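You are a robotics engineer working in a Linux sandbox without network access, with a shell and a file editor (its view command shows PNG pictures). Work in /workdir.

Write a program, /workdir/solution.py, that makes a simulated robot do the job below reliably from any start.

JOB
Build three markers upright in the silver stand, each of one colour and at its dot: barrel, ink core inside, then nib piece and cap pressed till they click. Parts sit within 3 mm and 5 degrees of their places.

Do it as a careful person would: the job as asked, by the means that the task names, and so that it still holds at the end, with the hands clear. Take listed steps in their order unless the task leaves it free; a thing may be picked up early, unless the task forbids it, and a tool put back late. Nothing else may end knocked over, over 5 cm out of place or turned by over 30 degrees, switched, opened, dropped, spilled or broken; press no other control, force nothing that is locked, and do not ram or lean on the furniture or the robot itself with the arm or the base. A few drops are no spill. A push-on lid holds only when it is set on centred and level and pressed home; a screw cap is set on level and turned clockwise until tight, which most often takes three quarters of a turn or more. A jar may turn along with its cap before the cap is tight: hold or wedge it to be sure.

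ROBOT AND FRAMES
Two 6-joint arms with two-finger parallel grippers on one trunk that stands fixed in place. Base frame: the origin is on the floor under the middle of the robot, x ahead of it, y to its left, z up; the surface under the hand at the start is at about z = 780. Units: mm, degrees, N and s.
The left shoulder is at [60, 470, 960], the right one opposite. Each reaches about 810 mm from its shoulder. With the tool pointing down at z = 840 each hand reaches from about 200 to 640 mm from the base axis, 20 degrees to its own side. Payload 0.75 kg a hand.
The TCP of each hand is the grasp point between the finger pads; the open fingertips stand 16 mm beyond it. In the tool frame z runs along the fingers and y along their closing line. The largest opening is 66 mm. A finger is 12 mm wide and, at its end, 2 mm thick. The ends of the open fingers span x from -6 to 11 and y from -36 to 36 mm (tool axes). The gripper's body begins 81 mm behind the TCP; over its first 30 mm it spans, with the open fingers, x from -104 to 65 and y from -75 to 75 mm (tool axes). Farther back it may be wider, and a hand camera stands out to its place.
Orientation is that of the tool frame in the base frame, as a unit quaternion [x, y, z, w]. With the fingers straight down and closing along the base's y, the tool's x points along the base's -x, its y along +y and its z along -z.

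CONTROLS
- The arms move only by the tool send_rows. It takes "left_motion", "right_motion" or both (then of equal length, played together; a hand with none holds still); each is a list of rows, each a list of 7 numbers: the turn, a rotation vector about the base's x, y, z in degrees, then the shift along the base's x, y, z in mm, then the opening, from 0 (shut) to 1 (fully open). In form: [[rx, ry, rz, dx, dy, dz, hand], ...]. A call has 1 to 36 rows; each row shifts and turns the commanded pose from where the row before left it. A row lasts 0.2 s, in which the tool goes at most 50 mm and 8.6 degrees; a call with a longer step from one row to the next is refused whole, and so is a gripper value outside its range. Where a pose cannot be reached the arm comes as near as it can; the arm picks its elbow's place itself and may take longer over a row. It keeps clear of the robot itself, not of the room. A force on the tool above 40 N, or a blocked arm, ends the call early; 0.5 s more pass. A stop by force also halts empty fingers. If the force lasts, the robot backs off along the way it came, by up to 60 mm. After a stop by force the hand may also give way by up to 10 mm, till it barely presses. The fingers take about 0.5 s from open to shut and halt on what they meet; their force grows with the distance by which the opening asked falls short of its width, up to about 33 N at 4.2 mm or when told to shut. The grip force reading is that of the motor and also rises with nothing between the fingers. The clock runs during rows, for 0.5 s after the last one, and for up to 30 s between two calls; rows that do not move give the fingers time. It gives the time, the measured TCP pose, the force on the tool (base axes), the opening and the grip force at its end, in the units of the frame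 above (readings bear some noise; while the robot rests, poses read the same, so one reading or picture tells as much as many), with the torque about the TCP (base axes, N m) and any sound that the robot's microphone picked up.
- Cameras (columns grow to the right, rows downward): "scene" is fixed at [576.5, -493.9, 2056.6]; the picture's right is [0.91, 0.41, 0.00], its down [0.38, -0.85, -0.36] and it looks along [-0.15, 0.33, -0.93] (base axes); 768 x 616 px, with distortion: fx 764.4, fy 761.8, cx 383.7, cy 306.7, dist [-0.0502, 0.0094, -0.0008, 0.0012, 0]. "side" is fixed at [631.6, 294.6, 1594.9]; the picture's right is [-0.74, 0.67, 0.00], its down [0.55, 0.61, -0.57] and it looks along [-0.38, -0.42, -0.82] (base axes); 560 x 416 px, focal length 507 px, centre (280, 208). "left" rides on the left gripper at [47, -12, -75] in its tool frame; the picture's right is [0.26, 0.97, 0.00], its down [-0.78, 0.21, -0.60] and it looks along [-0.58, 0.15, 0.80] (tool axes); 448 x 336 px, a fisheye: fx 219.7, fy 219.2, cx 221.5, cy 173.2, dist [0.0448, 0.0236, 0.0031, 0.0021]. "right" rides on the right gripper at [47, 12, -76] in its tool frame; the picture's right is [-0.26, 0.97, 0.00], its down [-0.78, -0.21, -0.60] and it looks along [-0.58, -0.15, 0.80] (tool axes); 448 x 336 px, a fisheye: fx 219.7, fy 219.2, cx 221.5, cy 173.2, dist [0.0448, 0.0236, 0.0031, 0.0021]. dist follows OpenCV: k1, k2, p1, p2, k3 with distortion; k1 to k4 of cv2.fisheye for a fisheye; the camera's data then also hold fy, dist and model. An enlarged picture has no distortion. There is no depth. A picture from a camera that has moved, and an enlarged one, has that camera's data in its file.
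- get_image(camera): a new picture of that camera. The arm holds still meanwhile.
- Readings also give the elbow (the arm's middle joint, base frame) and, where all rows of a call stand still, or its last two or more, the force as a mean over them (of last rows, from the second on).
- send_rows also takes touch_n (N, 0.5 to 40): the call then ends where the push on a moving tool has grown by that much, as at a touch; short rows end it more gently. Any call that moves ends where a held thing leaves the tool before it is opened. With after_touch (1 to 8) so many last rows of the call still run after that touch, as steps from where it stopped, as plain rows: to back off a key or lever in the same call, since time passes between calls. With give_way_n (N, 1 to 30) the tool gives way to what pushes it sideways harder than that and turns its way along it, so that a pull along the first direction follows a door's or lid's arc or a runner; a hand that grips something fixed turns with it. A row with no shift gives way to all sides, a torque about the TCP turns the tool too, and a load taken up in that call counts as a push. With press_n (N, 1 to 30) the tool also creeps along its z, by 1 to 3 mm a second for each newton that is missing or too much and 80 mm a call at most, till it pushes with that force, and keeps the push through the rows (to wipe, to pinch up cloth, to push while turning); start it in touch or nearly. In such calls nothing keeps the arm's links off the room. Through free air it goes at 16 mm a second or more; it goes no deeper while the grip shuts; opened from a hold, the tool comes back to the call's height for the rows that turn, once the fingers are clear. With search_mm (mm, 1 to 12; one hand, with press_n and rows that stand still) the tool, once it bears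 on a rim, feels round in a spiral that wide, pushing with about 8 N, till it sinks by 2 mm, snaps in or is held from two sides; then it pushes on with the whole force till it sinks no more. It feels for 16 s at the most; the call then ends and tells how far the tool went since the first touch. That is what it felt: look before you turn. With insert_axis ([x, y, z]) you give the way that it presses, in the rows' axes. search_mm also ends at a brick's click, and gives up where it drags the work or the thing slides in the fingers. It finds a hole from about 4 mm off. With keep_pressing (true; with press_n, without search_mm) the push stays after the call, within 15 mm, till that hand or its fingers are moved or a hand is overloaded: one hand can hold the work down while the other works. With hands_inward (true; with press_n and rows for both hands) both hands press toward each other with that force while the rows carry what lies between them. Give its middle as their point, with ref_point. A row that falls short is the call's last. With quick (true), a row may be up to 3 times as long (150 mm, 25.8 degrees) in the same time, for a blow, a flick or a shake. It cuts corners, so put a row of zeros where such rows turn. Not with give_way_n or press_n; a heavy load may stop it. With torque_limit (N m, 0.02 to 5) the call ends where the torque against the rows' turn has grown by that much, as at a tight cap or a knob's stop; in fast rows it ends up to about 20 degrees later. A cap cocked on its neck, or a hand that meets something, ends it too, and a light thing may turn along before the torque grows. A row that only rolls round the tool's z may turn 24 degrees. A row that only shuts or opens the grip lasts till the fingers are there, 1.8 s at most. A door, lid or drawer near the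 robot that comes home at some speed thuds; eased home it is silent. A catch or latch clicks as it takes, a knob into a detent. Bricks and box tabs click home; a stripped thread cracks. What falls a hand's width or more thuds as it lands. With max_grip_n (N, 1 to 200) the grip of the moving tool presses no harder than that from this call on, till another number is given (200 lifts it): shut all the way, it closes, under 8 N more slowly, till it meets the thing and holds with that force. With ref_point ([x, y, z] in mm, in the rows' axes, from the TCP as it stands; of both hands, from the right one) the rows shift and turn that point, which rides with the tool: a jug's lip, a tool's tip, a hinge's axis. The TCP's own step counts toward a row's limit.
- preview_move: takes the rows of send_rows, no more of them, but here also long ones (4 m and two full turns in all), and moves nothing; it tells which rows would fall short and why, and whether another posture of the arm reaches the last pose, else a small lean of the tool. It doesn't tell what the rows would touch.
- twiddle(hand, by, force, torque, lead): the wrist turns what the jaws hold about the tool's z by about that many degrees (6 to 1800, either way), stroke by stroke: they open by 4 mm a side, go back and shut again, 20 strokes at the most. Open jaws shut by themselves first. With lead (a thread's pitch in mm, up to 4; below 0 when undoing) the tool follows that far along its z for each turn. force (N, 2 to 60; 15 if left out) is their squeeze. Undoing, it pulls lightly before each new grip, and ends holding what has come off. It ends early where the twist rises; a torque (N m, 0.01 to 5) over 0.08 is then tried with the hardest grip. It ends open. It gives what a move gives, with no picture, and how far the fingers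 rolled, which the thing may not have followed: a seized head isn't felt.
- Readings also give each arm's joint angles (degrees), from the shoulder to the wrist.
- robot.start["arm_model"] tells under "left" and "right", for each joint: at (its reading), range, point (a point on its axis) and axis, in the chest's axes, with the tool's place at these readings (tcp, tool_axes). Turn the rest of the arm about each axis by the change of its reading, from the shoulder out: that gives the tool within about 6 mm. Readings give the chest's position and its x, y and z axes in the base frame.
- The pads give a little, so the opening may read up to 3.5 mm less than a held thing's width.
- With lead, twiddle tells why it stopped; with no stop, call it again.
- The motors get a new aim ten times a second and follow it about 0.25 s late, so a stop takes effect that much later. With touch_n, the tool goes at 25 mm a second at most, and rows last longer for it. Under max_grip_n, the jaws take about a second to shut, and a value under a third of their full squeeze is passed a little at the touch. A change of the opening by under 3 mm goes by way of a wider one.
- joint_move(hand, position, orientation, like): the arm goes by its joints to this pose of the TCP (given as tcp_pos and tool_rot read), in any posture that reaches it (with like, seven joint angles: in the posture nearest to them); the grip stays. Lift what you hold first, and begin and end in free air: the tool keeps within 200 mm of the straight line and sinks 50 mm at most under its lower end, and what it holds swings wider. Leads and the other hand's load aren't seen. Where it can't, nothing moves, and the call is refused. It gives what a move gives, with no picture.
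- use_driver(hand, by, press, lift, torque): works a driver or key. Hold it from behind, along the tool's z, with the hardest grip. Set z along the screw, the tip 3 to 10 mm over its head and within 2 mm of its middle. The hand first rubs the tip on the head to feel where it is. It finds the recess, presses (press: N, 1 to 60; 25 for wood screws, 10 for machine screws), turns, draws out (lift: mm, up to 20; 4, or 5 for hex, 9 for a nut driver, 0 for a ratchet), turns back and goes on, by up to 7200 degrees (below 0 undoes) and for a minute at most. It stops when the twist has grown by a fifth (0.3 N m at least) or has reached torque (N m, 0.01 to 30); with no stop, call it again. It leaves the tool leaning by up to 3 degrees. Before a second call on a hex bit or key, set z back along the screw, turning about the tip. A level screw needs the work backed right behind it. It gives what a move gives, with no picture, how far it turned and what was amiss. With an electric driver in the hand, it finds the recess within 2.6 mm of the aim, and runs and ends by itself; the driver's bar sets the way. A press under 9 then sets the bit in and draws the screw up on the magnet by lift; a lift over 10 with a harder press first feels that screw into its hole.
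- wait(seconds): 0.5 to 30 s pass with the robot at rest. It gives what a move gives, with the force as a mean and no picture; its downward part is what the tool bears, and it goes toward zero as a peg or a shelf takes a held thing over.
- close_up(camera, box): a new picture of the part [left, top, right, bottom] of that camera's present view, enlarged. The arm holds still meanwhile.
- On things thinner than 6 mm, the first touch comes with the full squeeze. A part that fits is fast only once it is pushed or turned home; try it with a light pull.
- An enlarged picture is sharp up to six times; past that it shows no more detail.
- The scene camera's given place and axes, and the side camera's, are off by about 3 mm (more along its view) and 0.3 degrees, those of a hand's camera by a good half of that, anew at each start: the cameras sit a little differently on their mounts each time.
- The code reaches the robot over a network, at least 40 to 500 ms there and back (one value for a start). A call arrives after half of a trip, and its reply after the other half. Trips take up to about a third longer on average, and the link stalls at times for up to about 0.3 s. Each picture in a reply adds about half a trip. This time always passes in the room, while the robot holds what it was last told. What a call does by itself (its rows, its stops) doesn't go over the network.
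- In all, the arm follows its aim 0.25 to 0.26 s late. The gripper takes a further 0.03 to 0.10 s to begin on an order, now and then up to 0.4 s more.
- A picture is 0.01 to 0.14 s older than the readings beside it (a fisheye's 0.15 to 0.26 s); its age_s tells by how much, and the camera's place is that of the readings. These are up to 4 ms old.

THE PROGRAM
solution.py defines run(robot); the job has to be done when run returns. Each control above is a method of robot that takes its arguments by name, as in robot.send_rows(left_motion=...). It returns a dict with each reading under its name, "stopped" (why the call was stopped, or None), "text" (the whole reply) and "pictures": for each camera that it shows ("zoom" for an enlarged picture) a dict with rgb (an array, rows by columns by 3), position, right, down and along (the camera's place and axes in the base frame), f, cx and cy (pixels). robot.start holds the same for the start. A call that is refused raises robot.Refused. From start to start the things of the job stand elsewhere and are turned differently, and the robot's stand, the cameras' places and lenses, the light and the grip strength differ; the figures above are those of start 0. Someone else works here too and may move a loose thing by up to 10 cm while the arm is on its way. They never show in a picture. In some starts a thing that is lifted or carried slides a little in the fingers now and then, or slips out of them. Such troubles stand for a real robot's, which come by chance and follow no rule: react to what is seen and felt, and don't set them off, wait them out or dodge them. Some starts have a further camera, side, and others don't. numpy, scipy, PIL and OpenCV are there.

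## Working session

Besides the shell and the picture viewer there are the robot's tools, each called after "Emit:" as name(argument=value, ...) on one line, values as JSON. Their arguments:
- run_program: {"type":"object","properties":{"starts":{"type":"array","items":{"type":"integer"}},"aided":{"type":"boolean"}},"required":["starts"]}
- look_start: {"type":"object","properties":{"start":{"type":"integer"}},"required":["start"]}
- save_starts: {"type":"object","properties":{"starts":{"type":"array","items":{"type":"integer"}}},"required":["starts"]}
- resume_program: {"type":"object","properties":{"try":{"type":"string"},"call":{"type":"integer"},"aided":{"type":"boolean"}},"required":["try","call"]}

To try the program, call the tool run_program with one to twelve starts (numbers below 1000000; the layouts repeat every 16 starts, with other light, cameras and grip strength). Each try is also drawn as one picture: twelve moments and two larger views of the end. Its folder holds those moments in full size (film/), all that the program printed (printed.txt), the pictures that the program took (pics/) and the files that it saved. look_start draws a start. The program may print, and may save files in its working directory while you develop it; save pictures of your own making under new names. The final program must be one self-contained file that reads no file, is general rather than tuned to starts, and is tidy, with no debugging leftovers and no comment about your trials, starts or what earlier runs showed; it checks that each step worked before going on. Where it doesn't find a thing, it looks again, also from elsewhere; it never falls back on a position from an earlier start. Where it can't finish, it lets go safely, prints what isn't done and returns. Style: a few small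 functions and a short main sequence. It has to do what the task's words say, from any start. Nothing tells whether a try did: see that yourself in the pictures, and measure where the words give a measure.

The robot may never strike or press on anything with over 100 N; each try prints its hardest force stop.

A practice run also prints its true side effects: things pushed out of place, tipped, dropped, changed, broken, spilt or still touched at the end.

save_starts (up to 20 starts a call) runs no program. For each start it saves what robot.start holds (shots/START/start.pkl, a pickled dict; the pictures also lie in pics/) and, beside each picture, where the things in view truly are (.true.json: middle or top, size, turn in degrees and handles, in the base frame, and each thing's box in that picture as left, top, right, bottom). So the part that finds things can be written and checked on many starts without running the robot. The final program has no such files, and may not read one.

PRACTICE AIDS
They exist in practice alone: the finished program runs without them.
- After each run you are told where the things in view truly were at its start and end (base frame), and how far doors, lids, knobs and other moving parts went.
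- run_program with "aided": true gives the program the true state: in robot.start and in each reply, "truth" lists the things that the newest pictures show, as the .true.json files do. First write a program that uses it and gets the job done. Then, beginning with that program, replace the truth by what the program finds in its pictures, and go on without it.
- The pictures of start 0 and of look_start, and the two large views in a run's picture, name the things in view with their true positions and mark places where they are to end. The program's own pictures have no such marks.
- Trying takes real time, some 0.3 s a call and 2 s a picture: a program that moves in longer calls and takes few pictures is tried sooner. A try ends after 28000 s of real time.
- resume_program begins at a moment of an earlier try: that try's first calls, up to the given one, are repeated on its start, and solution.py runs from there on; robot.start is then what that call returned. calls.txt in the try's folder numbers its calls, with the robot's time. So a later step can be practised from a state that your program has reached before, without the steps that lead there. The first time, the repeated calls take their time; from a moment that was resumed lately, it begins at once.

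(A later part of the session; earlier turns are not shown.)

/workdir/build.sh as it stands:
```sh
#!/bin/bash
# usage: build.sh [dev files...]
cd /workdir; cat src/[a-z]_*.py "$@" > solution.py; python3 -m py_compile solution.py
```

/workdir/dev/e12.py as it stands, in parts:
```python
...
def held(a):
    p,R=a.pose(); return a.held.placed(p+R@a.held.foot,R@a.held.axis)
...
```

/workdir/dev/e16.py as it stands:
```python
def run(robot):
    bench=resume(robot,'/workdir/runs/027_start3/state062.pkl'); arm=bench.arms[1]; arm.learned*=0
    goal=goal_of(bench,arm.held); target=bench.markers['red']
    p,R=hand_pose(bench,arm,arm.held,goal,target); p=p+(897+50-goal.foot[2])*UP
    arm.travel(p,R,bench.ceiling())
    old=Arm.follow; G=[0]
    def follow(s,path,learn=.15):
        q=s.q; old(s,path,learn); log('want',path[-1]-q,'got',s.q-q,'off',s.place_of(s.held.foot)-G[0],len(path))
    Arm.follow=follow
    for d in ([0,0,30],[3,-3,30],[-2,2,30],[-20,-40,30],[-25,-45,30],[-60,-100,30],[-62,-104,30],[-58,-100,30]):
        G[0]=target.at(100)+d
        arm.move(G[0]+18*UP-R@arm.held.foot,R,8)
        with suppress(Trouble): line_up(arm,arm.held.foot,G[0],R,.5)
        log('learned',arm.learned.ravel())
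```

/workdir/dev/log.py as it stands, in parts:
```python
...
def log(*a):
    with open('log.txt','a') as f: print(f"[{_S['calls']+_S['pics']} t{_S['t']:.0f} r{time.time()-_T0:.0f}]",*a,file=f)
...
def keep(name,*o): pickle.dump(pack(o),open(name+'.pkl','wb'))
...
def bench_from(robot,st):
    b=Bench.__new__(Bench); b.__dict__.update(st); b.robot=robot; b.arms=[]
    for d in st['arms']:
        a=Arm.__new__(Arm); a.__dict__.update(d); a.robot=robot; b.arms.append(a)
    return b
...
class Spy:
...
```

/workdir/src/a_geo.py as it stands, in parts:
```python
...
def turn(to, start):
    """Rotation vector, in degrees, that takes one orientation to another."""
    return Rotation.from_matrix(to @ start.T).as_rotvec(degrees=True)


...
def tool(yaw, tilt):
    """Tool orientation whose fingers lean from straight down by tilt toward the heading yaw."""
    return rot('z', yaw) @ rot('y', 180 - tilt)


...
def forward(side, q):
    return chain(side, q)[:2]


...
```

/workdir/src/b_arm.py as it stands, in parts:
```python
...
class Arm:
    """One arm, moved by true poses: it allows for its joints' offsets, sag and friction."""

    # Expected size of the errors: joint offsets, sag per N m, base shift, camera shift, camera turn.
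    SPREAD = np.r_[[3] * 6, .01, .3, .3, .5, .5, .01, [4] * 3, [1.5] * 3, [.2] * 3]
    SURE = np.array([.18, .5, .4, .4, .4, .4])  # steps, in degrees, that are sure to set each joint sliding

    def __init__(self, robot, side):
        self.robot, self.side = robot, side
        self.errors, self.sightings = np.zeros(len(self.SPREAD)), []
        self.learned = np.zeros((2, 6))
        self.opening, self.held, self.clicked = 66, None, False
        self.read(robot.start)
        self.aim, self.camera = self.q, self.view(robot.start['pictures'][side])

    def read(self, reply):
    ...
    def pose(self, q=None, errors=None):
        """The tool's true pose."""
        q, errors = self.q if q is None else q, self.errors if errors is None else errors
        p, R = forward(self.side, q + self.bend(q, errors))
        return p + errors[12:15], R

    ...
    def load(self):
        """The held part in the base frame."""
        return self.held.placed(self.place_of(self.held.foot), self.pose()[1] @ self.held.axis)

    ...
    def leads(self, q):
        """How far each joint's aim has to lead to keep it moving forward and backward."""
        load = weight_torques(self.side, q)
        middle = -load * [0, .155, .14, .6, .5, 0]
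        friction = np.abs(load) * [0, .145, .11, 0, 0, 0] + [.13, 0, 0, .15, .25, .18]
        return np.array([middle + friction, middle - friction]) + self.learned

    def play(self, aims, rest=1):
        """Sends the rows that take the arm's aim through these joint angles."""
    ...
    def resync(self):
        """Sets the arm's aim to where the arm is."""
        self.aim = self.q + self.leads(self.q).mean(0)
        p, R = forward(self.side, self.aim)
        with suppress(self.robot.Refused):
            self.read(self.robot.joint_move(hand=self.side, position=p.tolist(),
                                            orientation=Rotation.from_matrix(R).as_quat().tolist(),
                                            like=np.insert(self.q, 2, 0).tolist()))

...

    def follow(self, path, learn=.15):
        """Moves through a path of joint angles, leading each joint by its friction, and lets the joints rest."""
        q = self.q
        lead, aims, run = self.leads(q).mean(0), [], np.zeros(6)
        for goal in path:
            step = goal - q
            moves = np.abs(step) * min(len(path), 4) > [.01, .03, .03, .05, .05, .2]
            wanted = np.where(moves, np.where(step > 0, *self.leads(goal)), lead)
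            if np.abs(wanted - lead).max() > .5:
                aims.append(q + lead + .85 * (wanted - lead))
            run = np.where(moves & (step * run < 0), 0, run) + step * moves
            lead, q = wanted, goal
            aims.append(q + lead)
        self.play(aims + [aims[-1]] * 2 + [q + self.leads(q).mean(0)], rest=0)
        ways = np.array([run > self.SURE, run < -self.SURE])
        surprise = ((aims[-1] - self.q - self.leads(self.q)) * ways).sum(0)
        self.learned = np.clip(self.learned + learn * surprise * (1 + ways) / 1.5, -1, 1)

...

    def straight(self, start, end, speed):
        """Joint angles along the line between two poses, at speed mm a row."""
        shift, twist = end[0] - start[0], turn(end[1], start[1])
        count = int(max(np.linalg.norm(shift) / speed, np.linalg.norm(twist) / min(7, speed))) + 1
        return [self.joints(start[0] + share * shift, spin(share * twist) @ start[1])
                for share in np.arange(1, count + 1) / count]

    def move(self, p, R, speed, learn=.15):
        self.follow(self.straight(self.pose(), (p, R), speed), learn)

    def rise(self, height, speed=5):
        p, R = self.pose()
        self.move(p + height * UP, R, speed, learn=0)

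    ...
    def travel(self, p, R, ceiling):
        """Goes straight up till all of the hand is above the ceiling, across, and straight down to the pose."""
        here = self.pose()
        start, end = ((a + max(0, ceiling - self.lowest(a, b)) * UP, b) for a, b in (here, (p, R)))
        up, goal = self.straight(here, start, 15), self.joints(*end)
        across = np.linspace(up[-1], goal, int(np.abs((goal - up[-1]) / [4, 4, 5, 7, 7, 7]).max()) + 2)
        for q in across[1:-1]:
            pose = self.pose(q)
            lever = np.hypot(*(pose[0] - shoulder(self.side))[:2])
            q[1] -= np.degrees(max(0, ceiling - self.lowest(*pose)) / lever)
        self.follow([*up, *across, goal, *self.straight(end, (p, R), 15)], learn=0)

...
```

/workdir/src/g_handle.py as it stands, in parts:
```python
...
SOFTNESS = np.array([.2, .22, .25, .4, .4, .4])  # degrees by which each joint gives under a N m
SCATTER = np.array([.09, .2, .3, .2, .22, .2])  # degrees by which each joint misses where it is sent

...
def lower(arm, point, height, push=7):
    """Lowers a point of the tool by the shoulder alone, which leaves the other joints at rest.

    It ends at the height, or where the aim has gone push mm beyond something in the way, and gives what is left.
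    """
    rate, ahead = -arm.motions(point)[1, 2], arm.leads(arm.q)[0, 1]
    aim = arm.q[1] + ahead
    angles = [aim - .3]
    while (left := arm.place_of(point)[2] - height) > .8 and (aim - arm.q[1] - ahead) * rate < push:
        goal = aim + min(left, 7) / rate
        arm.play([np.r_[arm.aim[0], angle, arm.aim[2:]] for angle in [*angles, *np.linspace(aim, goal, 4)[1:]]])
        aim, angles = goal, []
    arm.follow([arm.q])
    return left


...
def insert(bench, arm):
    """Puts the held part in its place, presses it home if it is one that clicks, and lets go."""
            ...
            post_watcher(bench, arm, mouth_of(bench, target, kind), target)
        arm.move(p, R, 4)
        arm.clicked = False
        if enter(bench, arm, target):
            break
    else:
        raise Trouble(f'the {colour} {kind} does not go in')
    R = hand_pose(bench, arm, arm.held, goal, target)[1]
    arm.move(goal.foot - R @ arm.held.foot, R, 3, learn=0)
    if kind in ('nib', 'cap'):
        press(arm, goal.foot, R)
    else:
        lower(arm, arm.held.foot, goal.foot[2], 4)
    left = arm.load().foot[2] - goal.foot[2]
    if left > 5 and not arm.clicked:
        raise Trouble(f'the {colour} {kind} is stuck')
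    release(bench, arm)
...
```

Emit:
resume_program(try="027_start3", call=143, aided=true)

```text
start 3: the program ran to its end; ended at 484 s after 57 calls; force stops 0; side effects: refill red core is still touched; picture: runs/029_start3/film.png
truly, at the start (base frame, mm): red marker barrel middle [505.0, 170.0, 841.0], turned -90.0 degrees; red ink core middle [505.0, -222.0, 830.0], turned -90.0 degrees; purple marker barrel middle [505.0, 222.0, 841.0], turned -90.0 degrees; purple ink core middle [505.0, -118.0, 830.0], turned -90.0 degrees; blue marker barrel middle [505.0, 118.0, 841.0], turned -90.0 degrees; blue ink core middle [505.0, -170.0, 830.0], turned -90.0 degrees; red nib piece middle [435.0, 306.0, 786.0], turned 23.0 degrees; red marker cap middle [328.0, -133.0, 798.0], turned 1.0 degrees; purple nib piece middle [364.0, 109.0, 809.0], turned -105.0 degrees; purple marker cap middle [332.0, -179.0, 787.0], turned 91.0 degrees; blue nib piece middle [445.0, 196.0, 809.0], turned -68.0 degrees; blue marker cap middle [320.0, -202.0, 798.0], turned 91.0 degrees; marker stand middle [465.0, 0.0, 808.0], turned -90.0 degrees; marker parts board middle [450.0, 0.0, 796.0], turned -90.0 degrees; dark green fine tip cap middle [659.0, 222.0, 787.0], turned 54.0 degrees; dark green marker middle [722.0, 178.0, 787.0], turned -126.0 degrees
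truly, at the end (base frame, mm): red marker barrel middle [473.0, 55.0, 847.0], turned -128.0 degrees; red ink core middle [419.0, -44.0, 971.0], turned -141.0 degrees; purple marker barrel middle [505.0, 222.0, 841.0], turned -90.0 degrees; purple ink core middle [505.0, -118.0, 830.0], turned -90.0 degrees; blue marker barrel middle [505.0, 118.0, 841.0], turned -90.0 degrees; blue ink core middle [505.0, -170.0, 830.0], turned -90.0 degrees; red nib piece middle [435.0, 306.0, 786.0], turned 23.0 degrees; red marker cap middle [328.0, -133.0, 798.0], turned 1.0 degrees; purple nib piece middle [364.0, 109.0, 809.0], turned -105.0 degrees; purple marker cap middle [332.0, -179.0, 787.0], turned 91.0 degrees; blue nib piece middle [445.0, 196.0, 809.0], turned -68.0 degrees; blue marker cap middle [320.0, -202.0, 798.0], turned 91.0 degrees; marker stand middle [465.0, 0.0, 808.0], turned -90.0 degrees; marker parts board middle [450.0, 0.0, 796.0], turned -90.0 degrees; light green marker middle [676.0, -96.0, 790.0], turned 157.0 degrees; grid paper pad middle [696.0, -8.0, 782.0], turned -92.0 degrees
```

```bash
cd /workdir; cut -c1-220 runs/029_start3/log.txt | sed 's/  */ /g; s/0\./\./g; s/ t[0-9]* r[0-9]*\]/]/'; tail -1 runs/029_start3/log.txt | cut -c1-30
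```

```text
[2] want [-.37 -.2 .75 .7 -.35 -.78] got [ . -.14 .87 .11 -.74 -.2 ] off [-1.42 2.17 16.99] 1
[3] want [-.37 .04 1.8 .97 -1.6 -1.13] got [-.1 .28 1.03 .78 -1.19 -1.01] off [-1.23 2.87 8.97] 3
[4] want [ . . . -.78 .29 . ] got [ .04 -.01 -.21 -1.17 -.18 .31] off [ 2.57 1.56 1.61] 3
[5] want [. . . . .65 .66] got [.02 .01 .15 .09 .16 .79] off [.63 1.45 9.01] 3
[6] want [ . . . . .35 -.6 ] got [-.01 -.03 .31 .29 .01 -.89] off [-.2 .68 7.1 ] 3
[7] want [ . . . . . -.55] got [ .02 -.01 -. -.01 -.01 -.41] off [.05 .6 7.21] 3
[7] line_up 5 calls; off [.05 .6 7.21] q [ 49.25 35.98 56.28 11.79 42.28 -11.6 ]
[7] learned [-.06 . .13 .2 .22 -.08 -.13 . .06 .16 .05 -.13]
[8] want [-.81 -.39 -1.26 1.07 1.63 -.03] got [-.64 -.27 -1.27 1.22 1.52 -.19] off [-1.52 1.82 17.03] 2
[9] want [-.17 -.01 1.93 .25 -1.87 -.4 ] got [-.04 -.04 2.37 -. -2.1 -.39] off [-.95 -.32 4.26] 3
[10] want [ . . . . -.25 -.37] got [ .03 . .02 .1 -.59 -.53] off [.57 1.37 5.55] 3
[11] want [ . . . . .35 -.64] got [ .02 -.01 .02 -.27 .29 -.46] off [ .62 -.14 4.67] 3
[12] want [. . . . . .57] got [ .02 -.03 .09 -.44 -.18 .76] off [ 1.37 -.54 4.58] 3
[13] want [. . . . . 1.4] got [ .01 -.02 .01 .01 -.02 1.32] off [.19 .23 4.8 ] 3
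[13] line_up 5 calls; off [.19 .23 4.8 ] q [ 48.66 35.62 57.51 12.4 41.2 -11.09]
[13] learned [-.08 . .04 .16 .31 -.11 -.16 . .02 .14 .18 -.15]
[14] want [ .55 .12 -2.75 -.3 2.67 .54] got [ .62 .2 -2.81 -.39 2.89 .79] off [-1.01 -.04 16.98] 2
[15] want [-.07 .02 1.99 .46 -2.21 -.78] got [-. .28 1.92 .58 -2.08 -1.01] off [-.86 .52 4.29] 3
[16] want [ . . . . . -1.02] got [ .02 -. -.22 -.58 .08 -.18] off [ 1.06 -.37 5.5 ] 3
[17] want [. . . . . 1.05] got [ .01 -.01 -.05 -.29 .19 1.1 ] off [ .46 -.78 5.41] 3
[18] want [ . . . . -.17 .92] got [-. -. .13 .09 -.5 .68] off [.73 .71 5.73] 3
[19] want [. . . . .21 . ] got [ .06 -.03 .03 -.6 .19 .23] off [ 1.04 -.76 5.16] 3
[20] want [. . . . . 1.24] got [ .1 -.03 .21 -.22 -.17 1.56] off [-.59 .03 4.2 ] 3
[21] want [ . . . . . -.53] got [ .02 .02 .07 . -.03 -.37] off [-.56 -.16 3.49] 3
[22] want [ . . . . . -.4] got [-. -.03 .02 -.22 .22 -.32] off [-.31 -1.54 3.09] 3
[23] want [ . . . . -.43 .92] got [ .01 -.02 .08 .01 -.32 .6 ] off [-.19 -.51 3.5 ] 3
[24] want [ . . . . -.18 .25] got [ .02 -.04 .22 -.09 .04 .22] off [-.94 -1.32 2.1 ] 3
[25] want [ . . . . -.46 .31] got [ .05 .02 .41 -. -1.01 .2 ] off [.17 .58 1.2 ] 3
[26] want [-.35 -.09 -.9 1.76 1.2 -3.47] got [-.18 -.21 -.61 1.41 1.15 -3.29] off [-1.11 -.04 6.12] 2
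[27] want [ . . . . -.23 -.71] got [-.02 -.03 .13 .08 -.47 -.83] off [.49 .49 6.6 ] 3
[27] line_up 13 calls; off [.49 .49 6.6 ] q [ 49.37 35.73 57.03 12.19 41.4 -11.71]
[27] learned [-.11 . .03 .21 .34 -.19 -.2 . -.02 .16 .29 -.32]
[28] want [ -1.77 -1.37 15.18 3.14 -4.12 -3.34] got [ -1.64 -1.35 15.54 3.1 -4.22 -3.39] off [-1.77 -.23 15.23] 6
[29] want [-.13 .35 1.16 .61 -1.74 -.68] got [-.03 .5 1.05 .29 -1.47 -.4 ] off [-.7 -.16 5.35] 3
[30] want [ . . . . -.2 -.27] got [ . -.02 -.1 -.38 .01 .32] off [ .27 -.54 6.16] 3
[31] want [. . . . . .45] got [ .02 -. -.04 .11 .08 .19] off [-.46 -.09 6.35] 3
[32] want [ . . . . . -.38] got [-. -.02 .01 -.1 -.04 -.27] off [ .11 -.38 6.57] 3
[33] want [. . . . . .24] got [ .02 -.01 -.04 -.24 .1 .24] off [ .1 -.77 6.57] 3
[34] want [ . . . . -.23 .74] got [ .06 -.03 .05 -.49 -.27 1.22] off [ .49 -.43 6.89] 3
[35] want [. . . . . .59] got [-.02 .04 -.1 -.49 . 1.11] off [ 1.27 -.79 7.01] 3
[36] want [. . . . . 1.43] got [ .13 -.02 -.01 -.49 -.1 1.72] off [.36 .17 7.35] 3
[36] line_up 8 calls; off [.36 .17 7.35] q [ 47.92 25.82 73.39 13.52 35.49 -1.97]
[36] learned [-.13 -. -.02 .28 .31 -.48 -.23 -. -.04 .2 .22 -.61]
[37] want [-.27 -1.95 1.2 2.03 .9 -4.35] got [-.11 -1.81 1.48 2.28 .68 -4.92] off [-1.72 .97 15.05] 2
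[38] want [-.16 .26 1.21 .35 -1.61 -.19] got [-.1 .29 1.36 .21 -1.5 -.29] off [-.82 -.62 5.16] 3
[39] want [ . . . . -.32 . ] got [ .13 -.01 .19 -.42 -.77 .28] off [.69 .6 5.49] 3
[40] want [. . . . .18 . ] got [ .03 -.02 .12 -.31 -.28 .01] off [1.67 .33 5.29] 3
[41] want [. . . . .27 .83] got [ .05 -.03 .04 -.48 .18 1.1 ] off [ .8 -.42 4.6 ] 3
[42] want [. . . . . .85] got [ .01 -.02 -. -.18 .1 .72] off [ .33 -.64 4.51] 3
[43] want [. . . . . .57] got [ .03 -. -.06 -.62 .31 1.09] off [-.1 -1.82 3.95] 3
[44] want [ . . . . -.48 1.44] got [ .1 -.02 -.03 -.4 -.41 1.31] off [ .3 -.24 5.16] 3
[44] line_up 7 calls; off [ .3 -.24 5.16] q [ 48.07 24.21 76.5 13.62 33.79 -11.67]
[44] learned [-.14 -.02 -.11 .23 .49 -.53 -.26 -.03 -.09 .18 .35 -.55]
[45] want [ -1.93 -12.75 16.76 6.06 -3.03 -9.06] got [ -1.62 -12.71 16.88 5.71 -3.19 -9.02] off [-1.39 .98 16.81] 9
[46] want [-.3 .53 1.23 1.34 -1.67 -1.2 ] got [-.22 .48 1.28 .48 -1.42 -.51] off [-.31 -1.58 6.14] 3
[47] want [ . . . . -.5 1.39] got [ .04 .01 -.03 -.07 -.21 1.23] off [-.64 -.31 6.75] 3
[48] want [ . . . . -.25 . ] got [ .04 -.02 -.07 -.42 -.17 .28] off [ .54 -.2 7.64] 3
[48] line_up 3 calls; off [ .54 -.2 7.64] q [ 46.31 11.97 94.57 19.31 28.8 -19.69]
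[48] learned [-.18 -.01 -.14 .48 .44 -.58 -.34 -.03 -.1 .3 .26 -.68]
[49] want [-.35 -1.3 -.2 .74 1.72 -1.54] got [-.11 -1.16 -.23 .58 1.55 -1.42] off [-.84 1.61 17.22] 2
[50] want [-.24 .45 1.38 1.18 -1.67 -1.32] got [-.25 .39 1.3 1.03 -1.41 -1.17] off [-.18 -.35 7.55] 3
[51] want [ . . . . -.2 .34] got [-. -. -.02 .18 .05 .19] off [-.76 .1 7.76] 3
[52] want [ . . . . -.19 -.41] got [ .03 -.05 -.04 -.28 -.51 -.07] off [1.57 .76 9.44] 3
[53] want [. . . . .33 .24] got [-.01 .02 -.04 -.58 .49 .7 ] off [ .72 -1.03 8.14] 3
[54] want [ . . . .7 . -.93] got [ .03 -.05 .05 .6 -.07 -1. ] off [ .2 -.07 8.74] 3
[54] line_up 5 calls; off [ .2 -.07 8.74] q [ 45.99 11.12 95.58 2.84 28.89 -22.47]
[54] learned [-.2 -.02 -.12 .56 .43 -.69 -.39 -.06 -.09 .34 .22 -.82]
[55] want [-.05 .59 -2.67 -.97 2.03 1.45] got [-.06 .7 -2.81 -.82 2.27 1.37] off [-.53 .22 17.5 ] 2
[56] want [ .01 .47 1.49 .85 -2.07 -1.09] got [ . .51 1.5 .69 -2.28 -1.21] off [1.25 .02 6.84] 3
[57] want [. . . . . .98] got [ .17 -.01 -.03 -.78 .02 2.02] off [-.03 .47 6.66] 3
[57] line_up 2 calls; off [-.03 .47 6.66] q [ 46.11 12.32 94.25 19.92 28.91 -2.29]
[57] learned [-.2 -.04 -.11 .58 .4 -.87 -.39 -.07 -.07 .33 .24 -.89]
[57 t484 r230] learned [-0.2  
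```

```bash
cd /workdir; cat > dev/e17.py <<'EOF'
def run(robot):
    robot=Spy(robot); arm=Arm(robot,'right'); arm.resync()
    arm.travel(np.array([450,-60,1000.]),tool(46,35),900)
    a0=arm.aim.copy(); d=np.array([1,3.5,2,1.5,1.5,1.5]); out={}
    def rec(k):
        out.setdefault(k,[]).append(np.r_[arm.q,arm.read_pose[0],turn(arm.read_pose[1],forward('right',a0)[1])])
    for i in range(24): arm.play([a0-d,a0-d,a0-d/2,a0,a0],rest=0); rec('A')
    for i in range(10):
        p,R=forward('right',a0); arm.read(robot.joint_move(hand='right',position=p.tolist(),orientation=Rotation.from_matrix(R).as_quat().tolist(),like=np.insert(a0,2,0).tolist()))
        arm.play([a0-d,a0-d,a0-d/2,a0,a0],rest=0); rec('B')
    for i in range(10): arm.play([a0-d,a0-d,a0-d/2,a0,a0]*3,rest=0); rec('C')
    keep('out',out,a0)
EOF
./build.sh dev/log.py dev/e17.py
```

```text
(no output)
```

Emit:
run_program(starts=[3], aided=true)

```text
start 3: the program ran to its end; ended at 117 s after 56 calls; force stops 0; side effects: none; picture: runs/030_start3/film.png
truly, at the start (base frame, mm): red marker barrel middle [505.0, 170.0, 841.0], turned -90.0 degrees; red ink core middle [505.0, -222.0, 830.0], turned -90.0 degrees; purple marker barrel middle [505.0, 222.0, 841.0], turned -90.0 degrees; purple ink core middle [505.0, -118.0, 830.0], turned -90.0 degrees; blue marker barrel middle [505.0, 118.0, 841.0], turned -90.0 degrees; blue ink core middle [505.0, -170.0, 830.0], turned -90.0 degrees; red nib piece middle [435.0, 306.0, 786.0], turned 23.0 degrees; red marker cap middle [328.0, -133.0, 798.0], turned 1.0 degrees; purple nib piece middle [364.0, 109.0, 809.0], turned -105.0 degrees; purple marker cap middle [332.0, -179.0, 787.0], turned 91.0 degrees; blue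 nib piece middle [445.0, 196.0, 809.0], turned -68.0 degrees; blue marker cap middle [320.0, -202.0, 798.0], turned 91.0 degrees; marker stand middle [465.0, 0.0, 808.0], turned -90.0 degrees; marker parts board middle [450.0, 0.0, 796.0], turned -90.0 degrees; dark green fine tip cap middle [659.0, 222.0, 787.0], turned 54.0 degrees; dark green marker middle [722.0, 178.0, 787.0], turned -126.0 degrees
truly, at the end (base frame, mm): red marker barrel middle [505.0, 170.0, 841.0], turned -90.0 degrees; red ink core middle [505.0, -222.0, 830.0], turned -90.0 degrees; purple marker barrel middle [505.0, 222.0, 841.0], turned -90.0 degrees; purple ink core middle [505.0, -118.0, 830.0], turned -90.0 degrees; blue marker barrel middle [505.0, 118.0, 841.0], turned -90.0 degrees; blue ink core middle [505.0, -170.0, 830.0], turned -90.0 degrees; red nib piece middle [435.0, 306.0, 786.0], turned 23.0 degrees; red marker cap middle [328.0, -133.0, 798.0], turned 1.0 degrees; purple nib piece middle [364.0, 109.0, 809.0], turned -105.0 degrees; purple marker cap middle [332.0, -179.0, 787.0], turned 91.0 degrees; blue nib piece middle [445.0, 196.0, 809.0], turned -68.0 degrees; blue marker cap middle [320.0, -202.0, 798.0], turned 91.0 degrees; marker stand middle [465.0, 0.0, 808.0], turned -90.0 degrees; marker parts board middle [450.0, 0.0, 796.0], turned -90.0 degrees; light green marker middle [676.0, -96.0, 790.0], turned 157.0 degrees; grid paper pad middle [696.0, -8.0, 782.0], turned -92.0 degrees
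```

```bash
cd /workdir; python3 - <<'EOF'
import pickle,numpy as np
np.set_printoptions(precision=2,suppress=True,linewidth=200)
out,a0=pickle.load(open('runs/030_start3/out.pkl','rb')); m=np.mean(out['B'],0); print(a0, m[:6]-a0)
for k,v in out.items():
    v=np.array(v)-m; print(k); print(v); print('std',v.std(0),'\ndiff std/1.41',np.diff(v,axis=0).std(0)/1.41)
EOF
tail -32 runs/030_start3/calls.txt | head -6
```

```text
[46.54 18.46 81.   -0.45 43.48  0.77] [-0.08  0.23  0.05 -0.25 -0.09  0.07]
A
[[-0.01 -0.27  0.56  0.21 -0.39 -0.23 -1.16 -0.61 -0.66  0.11 -0.09  0.12]
 [ 0.   -0.31  0.42  0.02 -0.09 -0.41 -1.16 -1.11  0.24 -0.19 -0.13  0.31]
 [-0.03 -0.02  0.14  0.42 -0.29 -0.62 -0.36  0.69 -0.16  0.16 -0.11  0.4 ]
 [ 0.12  0.01  0.21 -0.37 -0.3   0.29 -0.16  0.29 -0.96 -0.06 -0.16 -0.04]
 [-0.13 -0.35  0.5   0.03 -0.04 -0.12 -0.56 -2.31 -0.06 -0.16  0.07 -0.06]
 [-0.21 -0.49  0.76  0.11 -0.42 -0.32 -0.16 -2.71  0.24 -0.06 -0.16 -0.04]
 [-0.37  0.11 -0.27  0.21  0.01 -0.34  3.04 -1.41  0.84  0.07 -0.1  -0.11]
 [-0.01  0.07 -0.08 -0.1   0.02  0.08  0.44 -0.01 -0.16 -0.12 -0.03 -0.07]
 [ 0.11  0.03  0.33 -0.09 -0.37  0.26 -0.76  0.49 -1.86  0.08  0.06 -0.01]
 [ 0.04  0.23 -0.44 -0.1   0.02  0.29  1.14  1.39  0.94  0.14 -0.15 -0.27]
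 [ 0.05  0.03 -0.05 -0.19 -0.19  0.17  0.44  0.59  0.44  0.08 -0.22 -0.02]
 [ 0.03  0.14  0.07  0.01 -0.29 -0.23  0.24  0.69 -1.26 -0.01 -0.18  0.23]
 [ 0.03  0.14 -0.22  0.22  0.21 -0.22 -0.36  0.79 -0.26  0.02  0.11  0.15]
 [-0.17  0.08 -0.06  0.22 -0.2  -0.61  1.44 -0.21  0.04  0.03 -0.28  0.22]
 [-0.14 -0.02 -0.16  0.34  0.22 -0.52  0.34 -0.41  0.84 -0.01  0.1   0.25]
 [-0.22 -0.34  0.57  0.31 -0.31 -0.62 -0.06 -2.11 -0.16  0.09 -0.14  0.27]
 [-0.04 -0.11 -0.01  0.21  0.36 -0.41 -0.86 -0.71  0.34 -0.25  0.11  0.2 ]
 [ 0.12 -0.    0.15 -0.31 -0.3   0.45 -0.16  0.49 -0.46  0.12 -0.2  -0.12]
 [ 0.06 -0.28  0.44 -0.01 -0.29  0.06 -1.16 -0.41  0.14  0.04 -0.12 -0.01]
 [-0.13  0.25 -0.32  0.11 -0.07 -0.33  1.84  0.39 -0.06  0.06 -0.26  0.12]
 [-0.15  0.38 -0.72  0.14  0.61 -0.5   1.74  0.09  0.14 -0.21  0.01  0.18]
 [-0.16  0.09 -0.18  0.22  0.22 -0.62  0.84 -0.61 -0.06 -0.24 -0.    0.28]
 [-0.29  0.03 -0.05  0.61 -0.08 -0.91  1.34 -0.71  0.24  0.05 -0.04  0.28]
 [-0.22  0.3  -0.1   0.12 -0.21 -0.12  2.24 -0.41 -1.86  0.02  0.03 -0.14]]
std [0.13 0.22 0.35 0.22 0.26 0.35 1.12 1.01 0.72 0.12 0.12 0.17] 
diff std/1.41 [0.1  0.18 0.31 0.21 0.27 0.28 0.95 0.75 0.76 0.13 0.14 0.13]
B
[[ 0.33 -0.02  0.05 -0.08  0.32  0.28 -2.96  1.29 -0.76 -0.18  0.3   0.1 ]
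 [-0.22 -0.08  0.04  0.31 -0.01 -0.52  0.84 -1.11  0.44  0.01 -0.13  0.09]
 [-0.06  0.35 -0.46  0.2   0.01 -0.02  1.44  1.39 -0.16  0.12  0.07 -0.11]
 [-0.    0.11 -0.04 -0.08 -0.27  0.18  0.84  0.59 -0.26  0.18 -0.06 -0.08]
 [-0.11  0.25 -0.25 -0.09  0.02 -0.02  1.74 -0.11 -0.66 -0.12 -0.03 -0.07]
 [ 0.1  -0.05 -0.14 -0.29  0.24  0.27 -0.36 -0.01  1.04 -0.1  -0.06 -0.03]
 [-0.02 -0.13  0.03 -0.07  0.21 -0.   -0.36 -0.81  0.64 -0.12 -0.03 -0.07]
 [ 0.08 -0.1   0.25 -0.18 -0.1   0.18 -0.76 -0.31 -0.56 -0.   -0.02  0.  ]
 [-0.07  0.01  0.12  0.04 -0.3  -0.11  0.74 -0.11 -0.36  0.14 -0.07  0.02]
 [-0.03 -0.33  0.4   0.22 -0.13 -0.23 -1.16 -0.81  0.64  0.07  0.01  0.14]]
std [0.14 0.19 0.23 0.18 0.2  0.24 1.34 0.81 0.6  0.12 0.11 0.08] 
diff std/1.41 [0.15 0.16 0.19 0.15 0.16 0.26 1.21 0.89 0.64 0.1  0.12 0.06]
C
[[ 0.02 -0.05  0.33 -0.18 -0.4   0.06  0.04 -0.21 -1.06  0.01 -0.13  0.09]
 [-0.35 -0.05 -0.09  0.53  0.19 -0.61  1.44 -1.71  0.74  0.04  0.16  0.01]
 [ 0.23 -0.31  0.77 -0.09 -0.36  0.29 -2.96 -0.11 -1.76 -0.06  0.12 -0.02]
 [-0.05 -0.16  0.29  0.1  -0.03 -0.04 -0.56 -1.01 -0.46 -0.06  0.12 -0.02]
 [-0.12 -0.18  0.17  0.14 -0.09 -0.11  0.24 -1.01  0.74  0.18 -0.06 -0.08]
 [-0.05  0.07 -0.08  0.03  0.12 -0.31  0.34 -0.31 -0.36 -0.21  0.01  0.18]
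 [-0.09 -0.1   0.22  0.4  -0.38 -0.32  0.04  0.19  0.14  0.24 -0.03  0.06]
 [ 0.01 -0.11  0.01 -0.18  0.18  0.2  -0.16 -0.71  0.64 -0.08 -0.01 -0.17]
 [-0.17 -0.19  0.62  0.   -0.4  -0.02  0.24 -2.11 -1.86 -0.08 -0.01 -0.17]
 [-0.02  0.08 -0.38  0.34  0.21 -0.53  0.14  1.09  1.54  0.11 -0.01  0.41]]
std [0.14 0.11 0.33 0.23 0.25 0.28 1.06 0.88 1.08 0.13 0.09 0.17] 
diff std/1.41 [0.19 0.12 0.39 0.29 0.34 0.33 1.25 1.04 1.32 0.18 0.08 0.16]
25 46.4 s send_rows
26 48.2 s send_rows
27 49.0 s joint_move
28 50.8 s send_rows
29 51.6 s joint_move
30 53.4 s send_rows
```

```bash
cd /workdir
python3 - <<'EOF'
def sub(f,a,b):
    s=open(f).read(); assert a in s,(f,a); open(f,'w').write(s.replace(a,b))
s=open('src/b_arm.py').read()
a=s.index('    def follow'); b=s.index('    def straight')
s=s[:a]+'''    def follow(self, path, free=True):
        """Moves through a path of joint angles, leading each joint by its friction, and lets the joints rest.

        From a move through free air it learns by how much the joints tend to miss.
        """
        q = self.q
        lead, aims = self.leads(q).mean(0), []
        for goal in path:
            moves = np.abs(goal - q) * min(len(path), 4) > [.01, .03, .03, .05, .05, .2]
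            wanted = np.where(moves, np.where(goal > q, *self.leads(goal)), lead)
            if np.abs(wanted - lead).max() > .6:
                aims.append(q + lead + .85 * (wanted - lead))
            lead, q = wanted, goal
            aims.append(q + lead)
        self.play(aims + [aims[-1]] * 2 + [q + self.leads(q).mean(0)], rest=0)
        if free:
            self.bias = self.bias + .25 * np.clip(q - self.q, -.8, .8)

    def nudge(self, step):
        """A small step of some joints; they back off first, since they would stick if they started from rest."""
        back = self.q - np.sign(step) * np.maximum([.18, 0, .4, .4, .4, .4] - np.abs(step) / 2, 0)
        self.follow([back, back, self.q + step])

'''+s[b:]
s=s.replace('''    SURE = np.array([.18, .5, .4, .4, .4, .4])  # steps, in degrees, that are sure to set each joint sliding
''','').replace('self.learned = np.zeros((2, 6))','self.bias = np.zeros(6)').replace('+ self.learned','+ self.bias')
s=s.replace('''    def move(self, p, R, speed, learn=.15):
        self.follow(self.straight(self.pose(), (p, R), speed), learn)''','''    def move(self, p, R, speed, free=True):
        self.follow(self.straight(self.pose(), (p, R), speed), free)''').replace('R, speed, learn=0)','R, speed, free=False)').replace(', 15)], learn=0)',', 15)])')
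s=s.replace('[0, .155, .14, .6, .5, 0]','[0, .161, .14, .6, .5, 0]').replace('[0, .145, .11, 0, 0, 0]','[0, .139, .11, 0, 0, 0]')
s=s.replace('''        self.aim = self.q + self.leads(self.q).mean(0)
''','''        self.bias = np.zeros(6)
        self.aim = self.q + self.leads(self.q).mean(0)
''')
open('src/b_arm.py','w').write(s)
sub('src/g_handle.py','arm.follow([arm.q])','arm.follow([arm.q], free=False)')
sub('src/g_handle.py','R, 3, learn=0)','R, 3, free=False)')
sub('src/g_handle.py','[.09, .2, .3, .2, .22, .2]','[.12, .2, .3, .22, .25, .3]')
sub('dev/e16.py','arm.learned*=0','arm.bias=np.zeros(6)')
sub('dev/e16.py',"path,learn=.15):\n        q=s.q; old(s,path,learn)","path,free=True):\n        q=s.q; old(s,path,free)")
sub('dev/e16.py',"log('learned',arm.learned.ravel())","q=arm.q; lower(arm,arm.held.foot,G[0][2]-1); log('LOWERED',arm.load().foot-G[0],arm.q-q,'bias',arm.bias)")
sub('dev/log.py',"a.robot=robot; b.arms.append(a)","a.robot=robot; a.__dict__.setdefault('bias',np.zeros(6)); b.arms.append(a)")
EOF
./build.sh dev/log.py dev/e16.py
```

```text
(no output)
```

Emit:
resume_program(try="027_start3", call=143, aided=true)

```text
start 3: the program ran to its end; ended at 483 s after 63 calls; force stops 0; side effects: refill red core is still touched; picture: runs/031_start3/film.png
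truly, at the start (base frame, mm): red marker barrel middle [505.0, 170.0, 841.0], turned -90.0 degrees; red ink core middle [505.0, -222.0, 830.0], turned -90.0 degrees; purple marker barrel middle [505.0, 222.0, 841.0], turned -90.0 degrees; purple ink core middle [505.0, -118.0, 830.0], turned -90.0 degrees; blue marker barrel middle [505.0, 118.0, 841.0], turned -90.0 degrees; blue ink core middle [505.0, -170.0, 830.0], turned -90.0 degrees; red nib piece middle [435.0, 306.0, 786.0], turned 23.0 degrees; red marker cap middle [328.0, -133.0, 798.0], turned 1.0 degrees; purple nib piece middle [364.0, 109.0, 809.0], turned -105.0 degrees; purple marker cap middle [332.0, -179.0, 787.0], turned 91.0 degrees; blue nib piece middle [445.0, 196.0, 809.0], turned -68.0 degrees; blue marker cap middle [320.0, -202.0, 798.0], turned 91.0 degrees; marker stand middle [465.0, 0.0, 808.0], turned -90.0 degrees; marker parts board middle [450.0, 0.0, 796.0], turned -90.0 degrees; dark green fine tip cap middle [659.0, 222.0, 787.0], turned 54.0 degrees; dark green marker middle [722.0, 178.0, 787.0], turned -126.0 degrees
truly, at the end (base frame, mm): red marker barrel middle [473.0, 55.0, 847.0], turned -128.0 degrees; red ink core middle [419.0, -43.0, 964.0], turned -141.0 degrees; purple marker barrel middle [505.0, 222.0, 841.0], turned -90.0 degrees; purple ink core middle [505.0, -118.0, 830.0], turned -90.0 degrees; blue marker barrel middle [505.0, 118.0, 841.0], turned -90.0 degrees; blue ink core middle [505.0, -170.0, 830.0], turned -90.0 degrees; red nib piece middle [435.0, 306.0, 786.0], turned 23.0 degrees; red marker cap middle [328.0, -133.0, 798.0], turned 1.0 degrees; purple nib piece middle [364.0, 109.0, 809.0], turned -105.0 degrees; purple marker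 cap middle [332.0, -179.0, 787.0], turned 91.0 degrees; blue nib piece middle [445.0, 196.0, 809.0], turned -68.0 degrees; blue marker cap middle [320.0, -202.0, 798.0], turned 91.0 degrees; marker stand middle [465.0, 0.0, 808.0], turned -90.0 degrees; marker parts board middle [450.0, 0.0, 796.0], turned -90.0 degrees; light green marker middle [676.0, -96.0, 790.0], turned 157.0 degrees; grid paper pad middle [696.0, -8.0, 782.0], turned -92.0 degrees
```

```bash
cd /workdir; cut -c1-220 runs/031_start3/log.txt | grep -v "want \[0. 0. 0. 0. 0. 0.\]" | sed 's/  */ /g; s/0\./\./g; s/ t[0-9]* r[0-9]*\]/]/'; tail -1 runs/031_start3/log.txt | cut -c1-30
```

```text
[2] want [-.2 -.09 .9 .28 -.57 -.29] got [-.02 .01 .88 .29 -.79 -.37] off [-.97 1.92 17.54] 1
[3] want [-.18 -. 1.95 .38 -1.77 -.46] got [ .02 .24 1.78 -.17 -1.84 .1 ] off [-.1 1.15 5.49] 3
[4] want [ . . . . .19 -.91] got [ .07 .01 .05 -.25 .05 -.43] off [.01 .55 4.8 ] 3
[4] line_up 2 calls; off [.01 .55 4.8 ] q [ 49.19 36.02 56.67 11.98 41.87 -11.4 ]
[6] lower 2 calls; left .1 at [471.93 55.75 925.92] push -.1
[6] LOWERED [-.32 .47 -1.08] [ .02 .3 .46 .1 -.45 -.2 ] bias [-.17 -.11 .16 .25 .06 -.29]
[7] want [-.76 -.72 -2.13 .77 2.48 -.03] got [-.61 -1.16 -1.64 1.03 2.06 -.29] off [-1.83 1.37 2.52] 3
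[8] want [-.15 .53 1.46 .15 -1.57 -.31] got [-.09 .87 1.24 .19 -1.46 -.41] off [-.32 .82 4.55] 4
[9] want [ . . . . . -.72] got [-. -.01 . .04 -.18 -.78] off [.73 .99 5.03] 3
[10] want [ . . . . .28 -.25] got [-.01 -.08 .27 -.24 -.15 -.12] off [ 1.32 -.15 4.15] 3
[11] want [. . . . . 1.17] got [-.01 -.02 .02 .32 -.09 1. ] off [-.11 1.21 4.56] 3
[12] want [ . . . . .22 -.99] got [-. -. -.01 .2 .21 -1.3 ] off [-.14 .54 4.23] 3
[12] line_up 5 calls; off [-.14 .54 4.23] q [ 48.48 35.91 57.02 13.61 41.82 -13.49]
[14] lower 2 calls; left -.2 at [474.71 52.22 925.65] push -1.2
[14] LOWERED [-.53 -.07 -1.35] [ .02 .44 .04 -.21 .07 .39] bias [-.21 -.05 .03 .1 .31 -.09]
[15] want [ .71 -.61 -2.3 -1.3 1.98 2.56] got [ .75 -.63 -1.98 -1.48 1.77 2.63] off [-.06 -.53 16.19] 3
[16] want [-.04 .12 1.61 .55 -1.78 -.6 ] got [ . .55 1.35 .38 -1.74 -.5 ] off [.59 .54 3.79] 3
[17] want [. . . . . .2] got [ .01 -.03 -.03 -.37 .07 .59] off [ .98 -.07 4.02] 3
[18] want [. . . . . .84] got [-. -.01 .03 .08 .01 .71] off [.11 .35 3.94] 3
[18] line_up 3 calls; off [.11 .35 3.94] q [49.26 36.23 56.43 12.01 42. -9.68]
[20] lower 2 calls; left .0 at [47.13 57.27 925.86] push -.4
[20] LOWERED [-.11 -.02 -1.14] [-.01 .39 .08 .01 -.03 . ] bias [-.23 -.15 .01 .26 .34 -.2 ]
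[21] want [ -1.65 -11.26 15.7 3.31 -4.69 -5.38] got [ -1.58 -11.42 16.44 3.5 -5.15 -5.61] off [-1.71 -.58 15.24] 7
[22] want [-.07 .53 .78 .39 -1.39 -.5 ] got [-.01 .49 .86 -.02 -1.42 -.31] off [ .35 -.55 6.65] 3
[23] want [. . . . . .53] got [-.01 -.02 -. .18 -. .39] off [-.34 .04 6.95] 3
[24] want [ . . . . . -.36] got [-. -.01 -.02 -.38 . .01] off [ .69 -.79 7.05] 3
[25] want [ . . . .48 . -.64] got [-.01 -.02 -.02 .99 .07 -.9 ] off [-1.11 .96 7.74] 3
[26] want [ . . . . . -1.47] got [-.01 -.01 -.02 .3 .01 -1.61] off [-.38 .89 8.21] 3
[27] want [ . . . . . -.81] got [ .01 -.02 -.03 -.37 -.06 -.48] off [1.16 .05 8.53] 3
[28] want [. . . . . .9] got [-.01 -.01 -.02 .28 -.01 .71] off [-.01 1.08 8.91] 3
[29] want [ . . . -.45 . .86] got [-.01 -.02 .01 -.29 . .69] off [.16 .66 8.92] 3
[29] line_up 8 calls; off [.16 .66 8.92] q [ 47.63 25.58 73.72 16.21 35.41 -16.8 ]
[32] lower 3 calls; left -1.9 at [451.37 15.8 923.95] push -.9
[32] LOWERED [-.88 .52 -3.05] [ .01 1.1 -.01 .18 .09 -.1 ] bias [-.26 -.07 -.17 .15 .46 -.14]
[33] want [ .01 -2.81 .89 -.84 .89 1.57] got [ .01 -2.77 .95 -.66 1.18 1.61] off [-1.6 -.44 16.54] 3
[34] want [-. .35 1.44 .42 -2.13 -.8 ] got [ .01 .44 1.31 .01 -2.11 -.41] off [ 1. -.17 6.77] 3
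[35] want [. . . . . .88] got [-.01 -.02 .02 -.11 -.11 1.11] off [.7 .26 7. ] 3
[35] line_up 2 calls; off [.7 .26 7. ] q [ 47.66 24.34 75.98 15.63 34.47 -14.59]
[38] lower 3 calls; left -1.0 at [447.07 9.39 925.12] push -1.6
[38] LOWERED [-.18 -.9 -1.88] [-.01 .84 -.16 -.13 .46 .09] bias [-.26 -.1 -.16 .23 .41 -.3 ]
[39] want [ -1.5 -13.72 17.44 4.17 -4.16 -6.24] got [ -1.45 -13.52 17.33 4.31 -4.06 -6.41] off [-.51 .69 16.7 ] 9
[40] want [-.05 .38 1.46 .86 -1.94 -.99] got [-.01 .11 1.78 .49 -2.17 -.89] off [ .2 -1.03 7.55] 3
[41] want [ . . . . -.31 1.18] got [ .04 -.02 -.01 -.67 -.29 2.03] off [ .64 -.58 8.17] 3
[42] want [. . . .29 . . ] got [-. -.01 -.04 1.08 -.02 -.73] off [-.74 1.57 9.18] 3
[43] want [ . . . -.54 . . ] got [ .07 -.01 -.02 -1.57 -.1 .84] off [ 1.72 -.71 8.76] 3
[44] want [. . . . . 1.74] got [ .01 -.02 -.04 -.42 .02 2.18] off [ .87 -.32 9. ] 3
[45] want [. . . . . .83] got [ . -.02 -.06 .09 .19 .59] off [-.21 .05 9.31] 3
[45] line_up 6 calls; off [-.21 .05 9.31] q [ 46.3 11.69 94.76 18.81 28.49 -16.9 ]
[48] lower 3 calls; left -.5 at [41.96 -42.61 925.67] push .6
[48] LOWERED [-1.28 2.1 -1.33] [-.01 1.2 .08 1.18 -.37 -.9 ] bias [-.31 -.06 -.17 .54 .41 -.55]
[49] want [-.33 -2.22 -.48 .06 2.39 -3.44] got [-.31 -2.24 -.44 .23 2.26 -3.58] off [-.09 .58 18.32] 3
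[50] want [-.02 .61 1.32 .86 -1.7 -1.06] got [-.02 .46 1.26 -.02 -1.6 -.22] off [ 1.06 -1.31 8.15] 3
[51] want [ . . . .81 . -.81] got [ .01 -.03 -.03 1.6 -.01 -1.42] off [-.97 1.73 9.64] 3
[52] want [ . . . -.64 . . ] got [ .02 -.01 -.03 -1.12 .03 .4 ] off [ .81 -.33 9.23] 3
[53] want [. . . . . .77] got [ .01 -.01 -.02 .13 -.02 .71] off [.04 .49 9.65] 3
[53] line_up 4 calls; off [.04 .49 9.65] q [ 46.01 11.05 95.58 2.82 28.78 -21.9 ]
[56] lower 3 calls; left -.3 at [409.54 -47.45 925.7 ] push .3
[56] LOWERED [-.71 1.26 -1.3 ] [-. 1.21 . .52 -.11 -.37] bias [-.33 -. -.14 .59 .42 -.65]
[57] want [-.06 -.55 -2.68 -1.48 2.25 1.25] got [-.03 -.4 -2.84 -1.7 2.4 1.4 ] off [ .12 .06 17.29] 3
[58] want [-.04 .43 1.52 1.22 -1.98 -1.32] got [-.07 .33 1.67 1.28 -2.07 -1.42] off [ .04 -.36 7.03] 3
[59] want [. . . . . .15] got [-.01 -. -.04 -.19 .08 .41] off [ .04 -.7 7.03] 3
[60] want [ . . . . -.25 .79] got [ . -.01 -. .08 -.2 .69] off [. .23 7.64] 3
[60] line_up 3 calls; off [. .23 7.64] q [ 45.9 12.17 94.38 2.81 28.89 -21.19]
[63] lower 3 calls; left .8 at [413.71 -43.18 927.18] push .0
[63] LOWERED [-.54 1.54 .18] [-.01 .84 .06 .81 -.26 -.79] bias [-.33 -.01 -.13 .66 .37 -.7 ]
[63 t483 r231] LOWERED [-0.54 
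```

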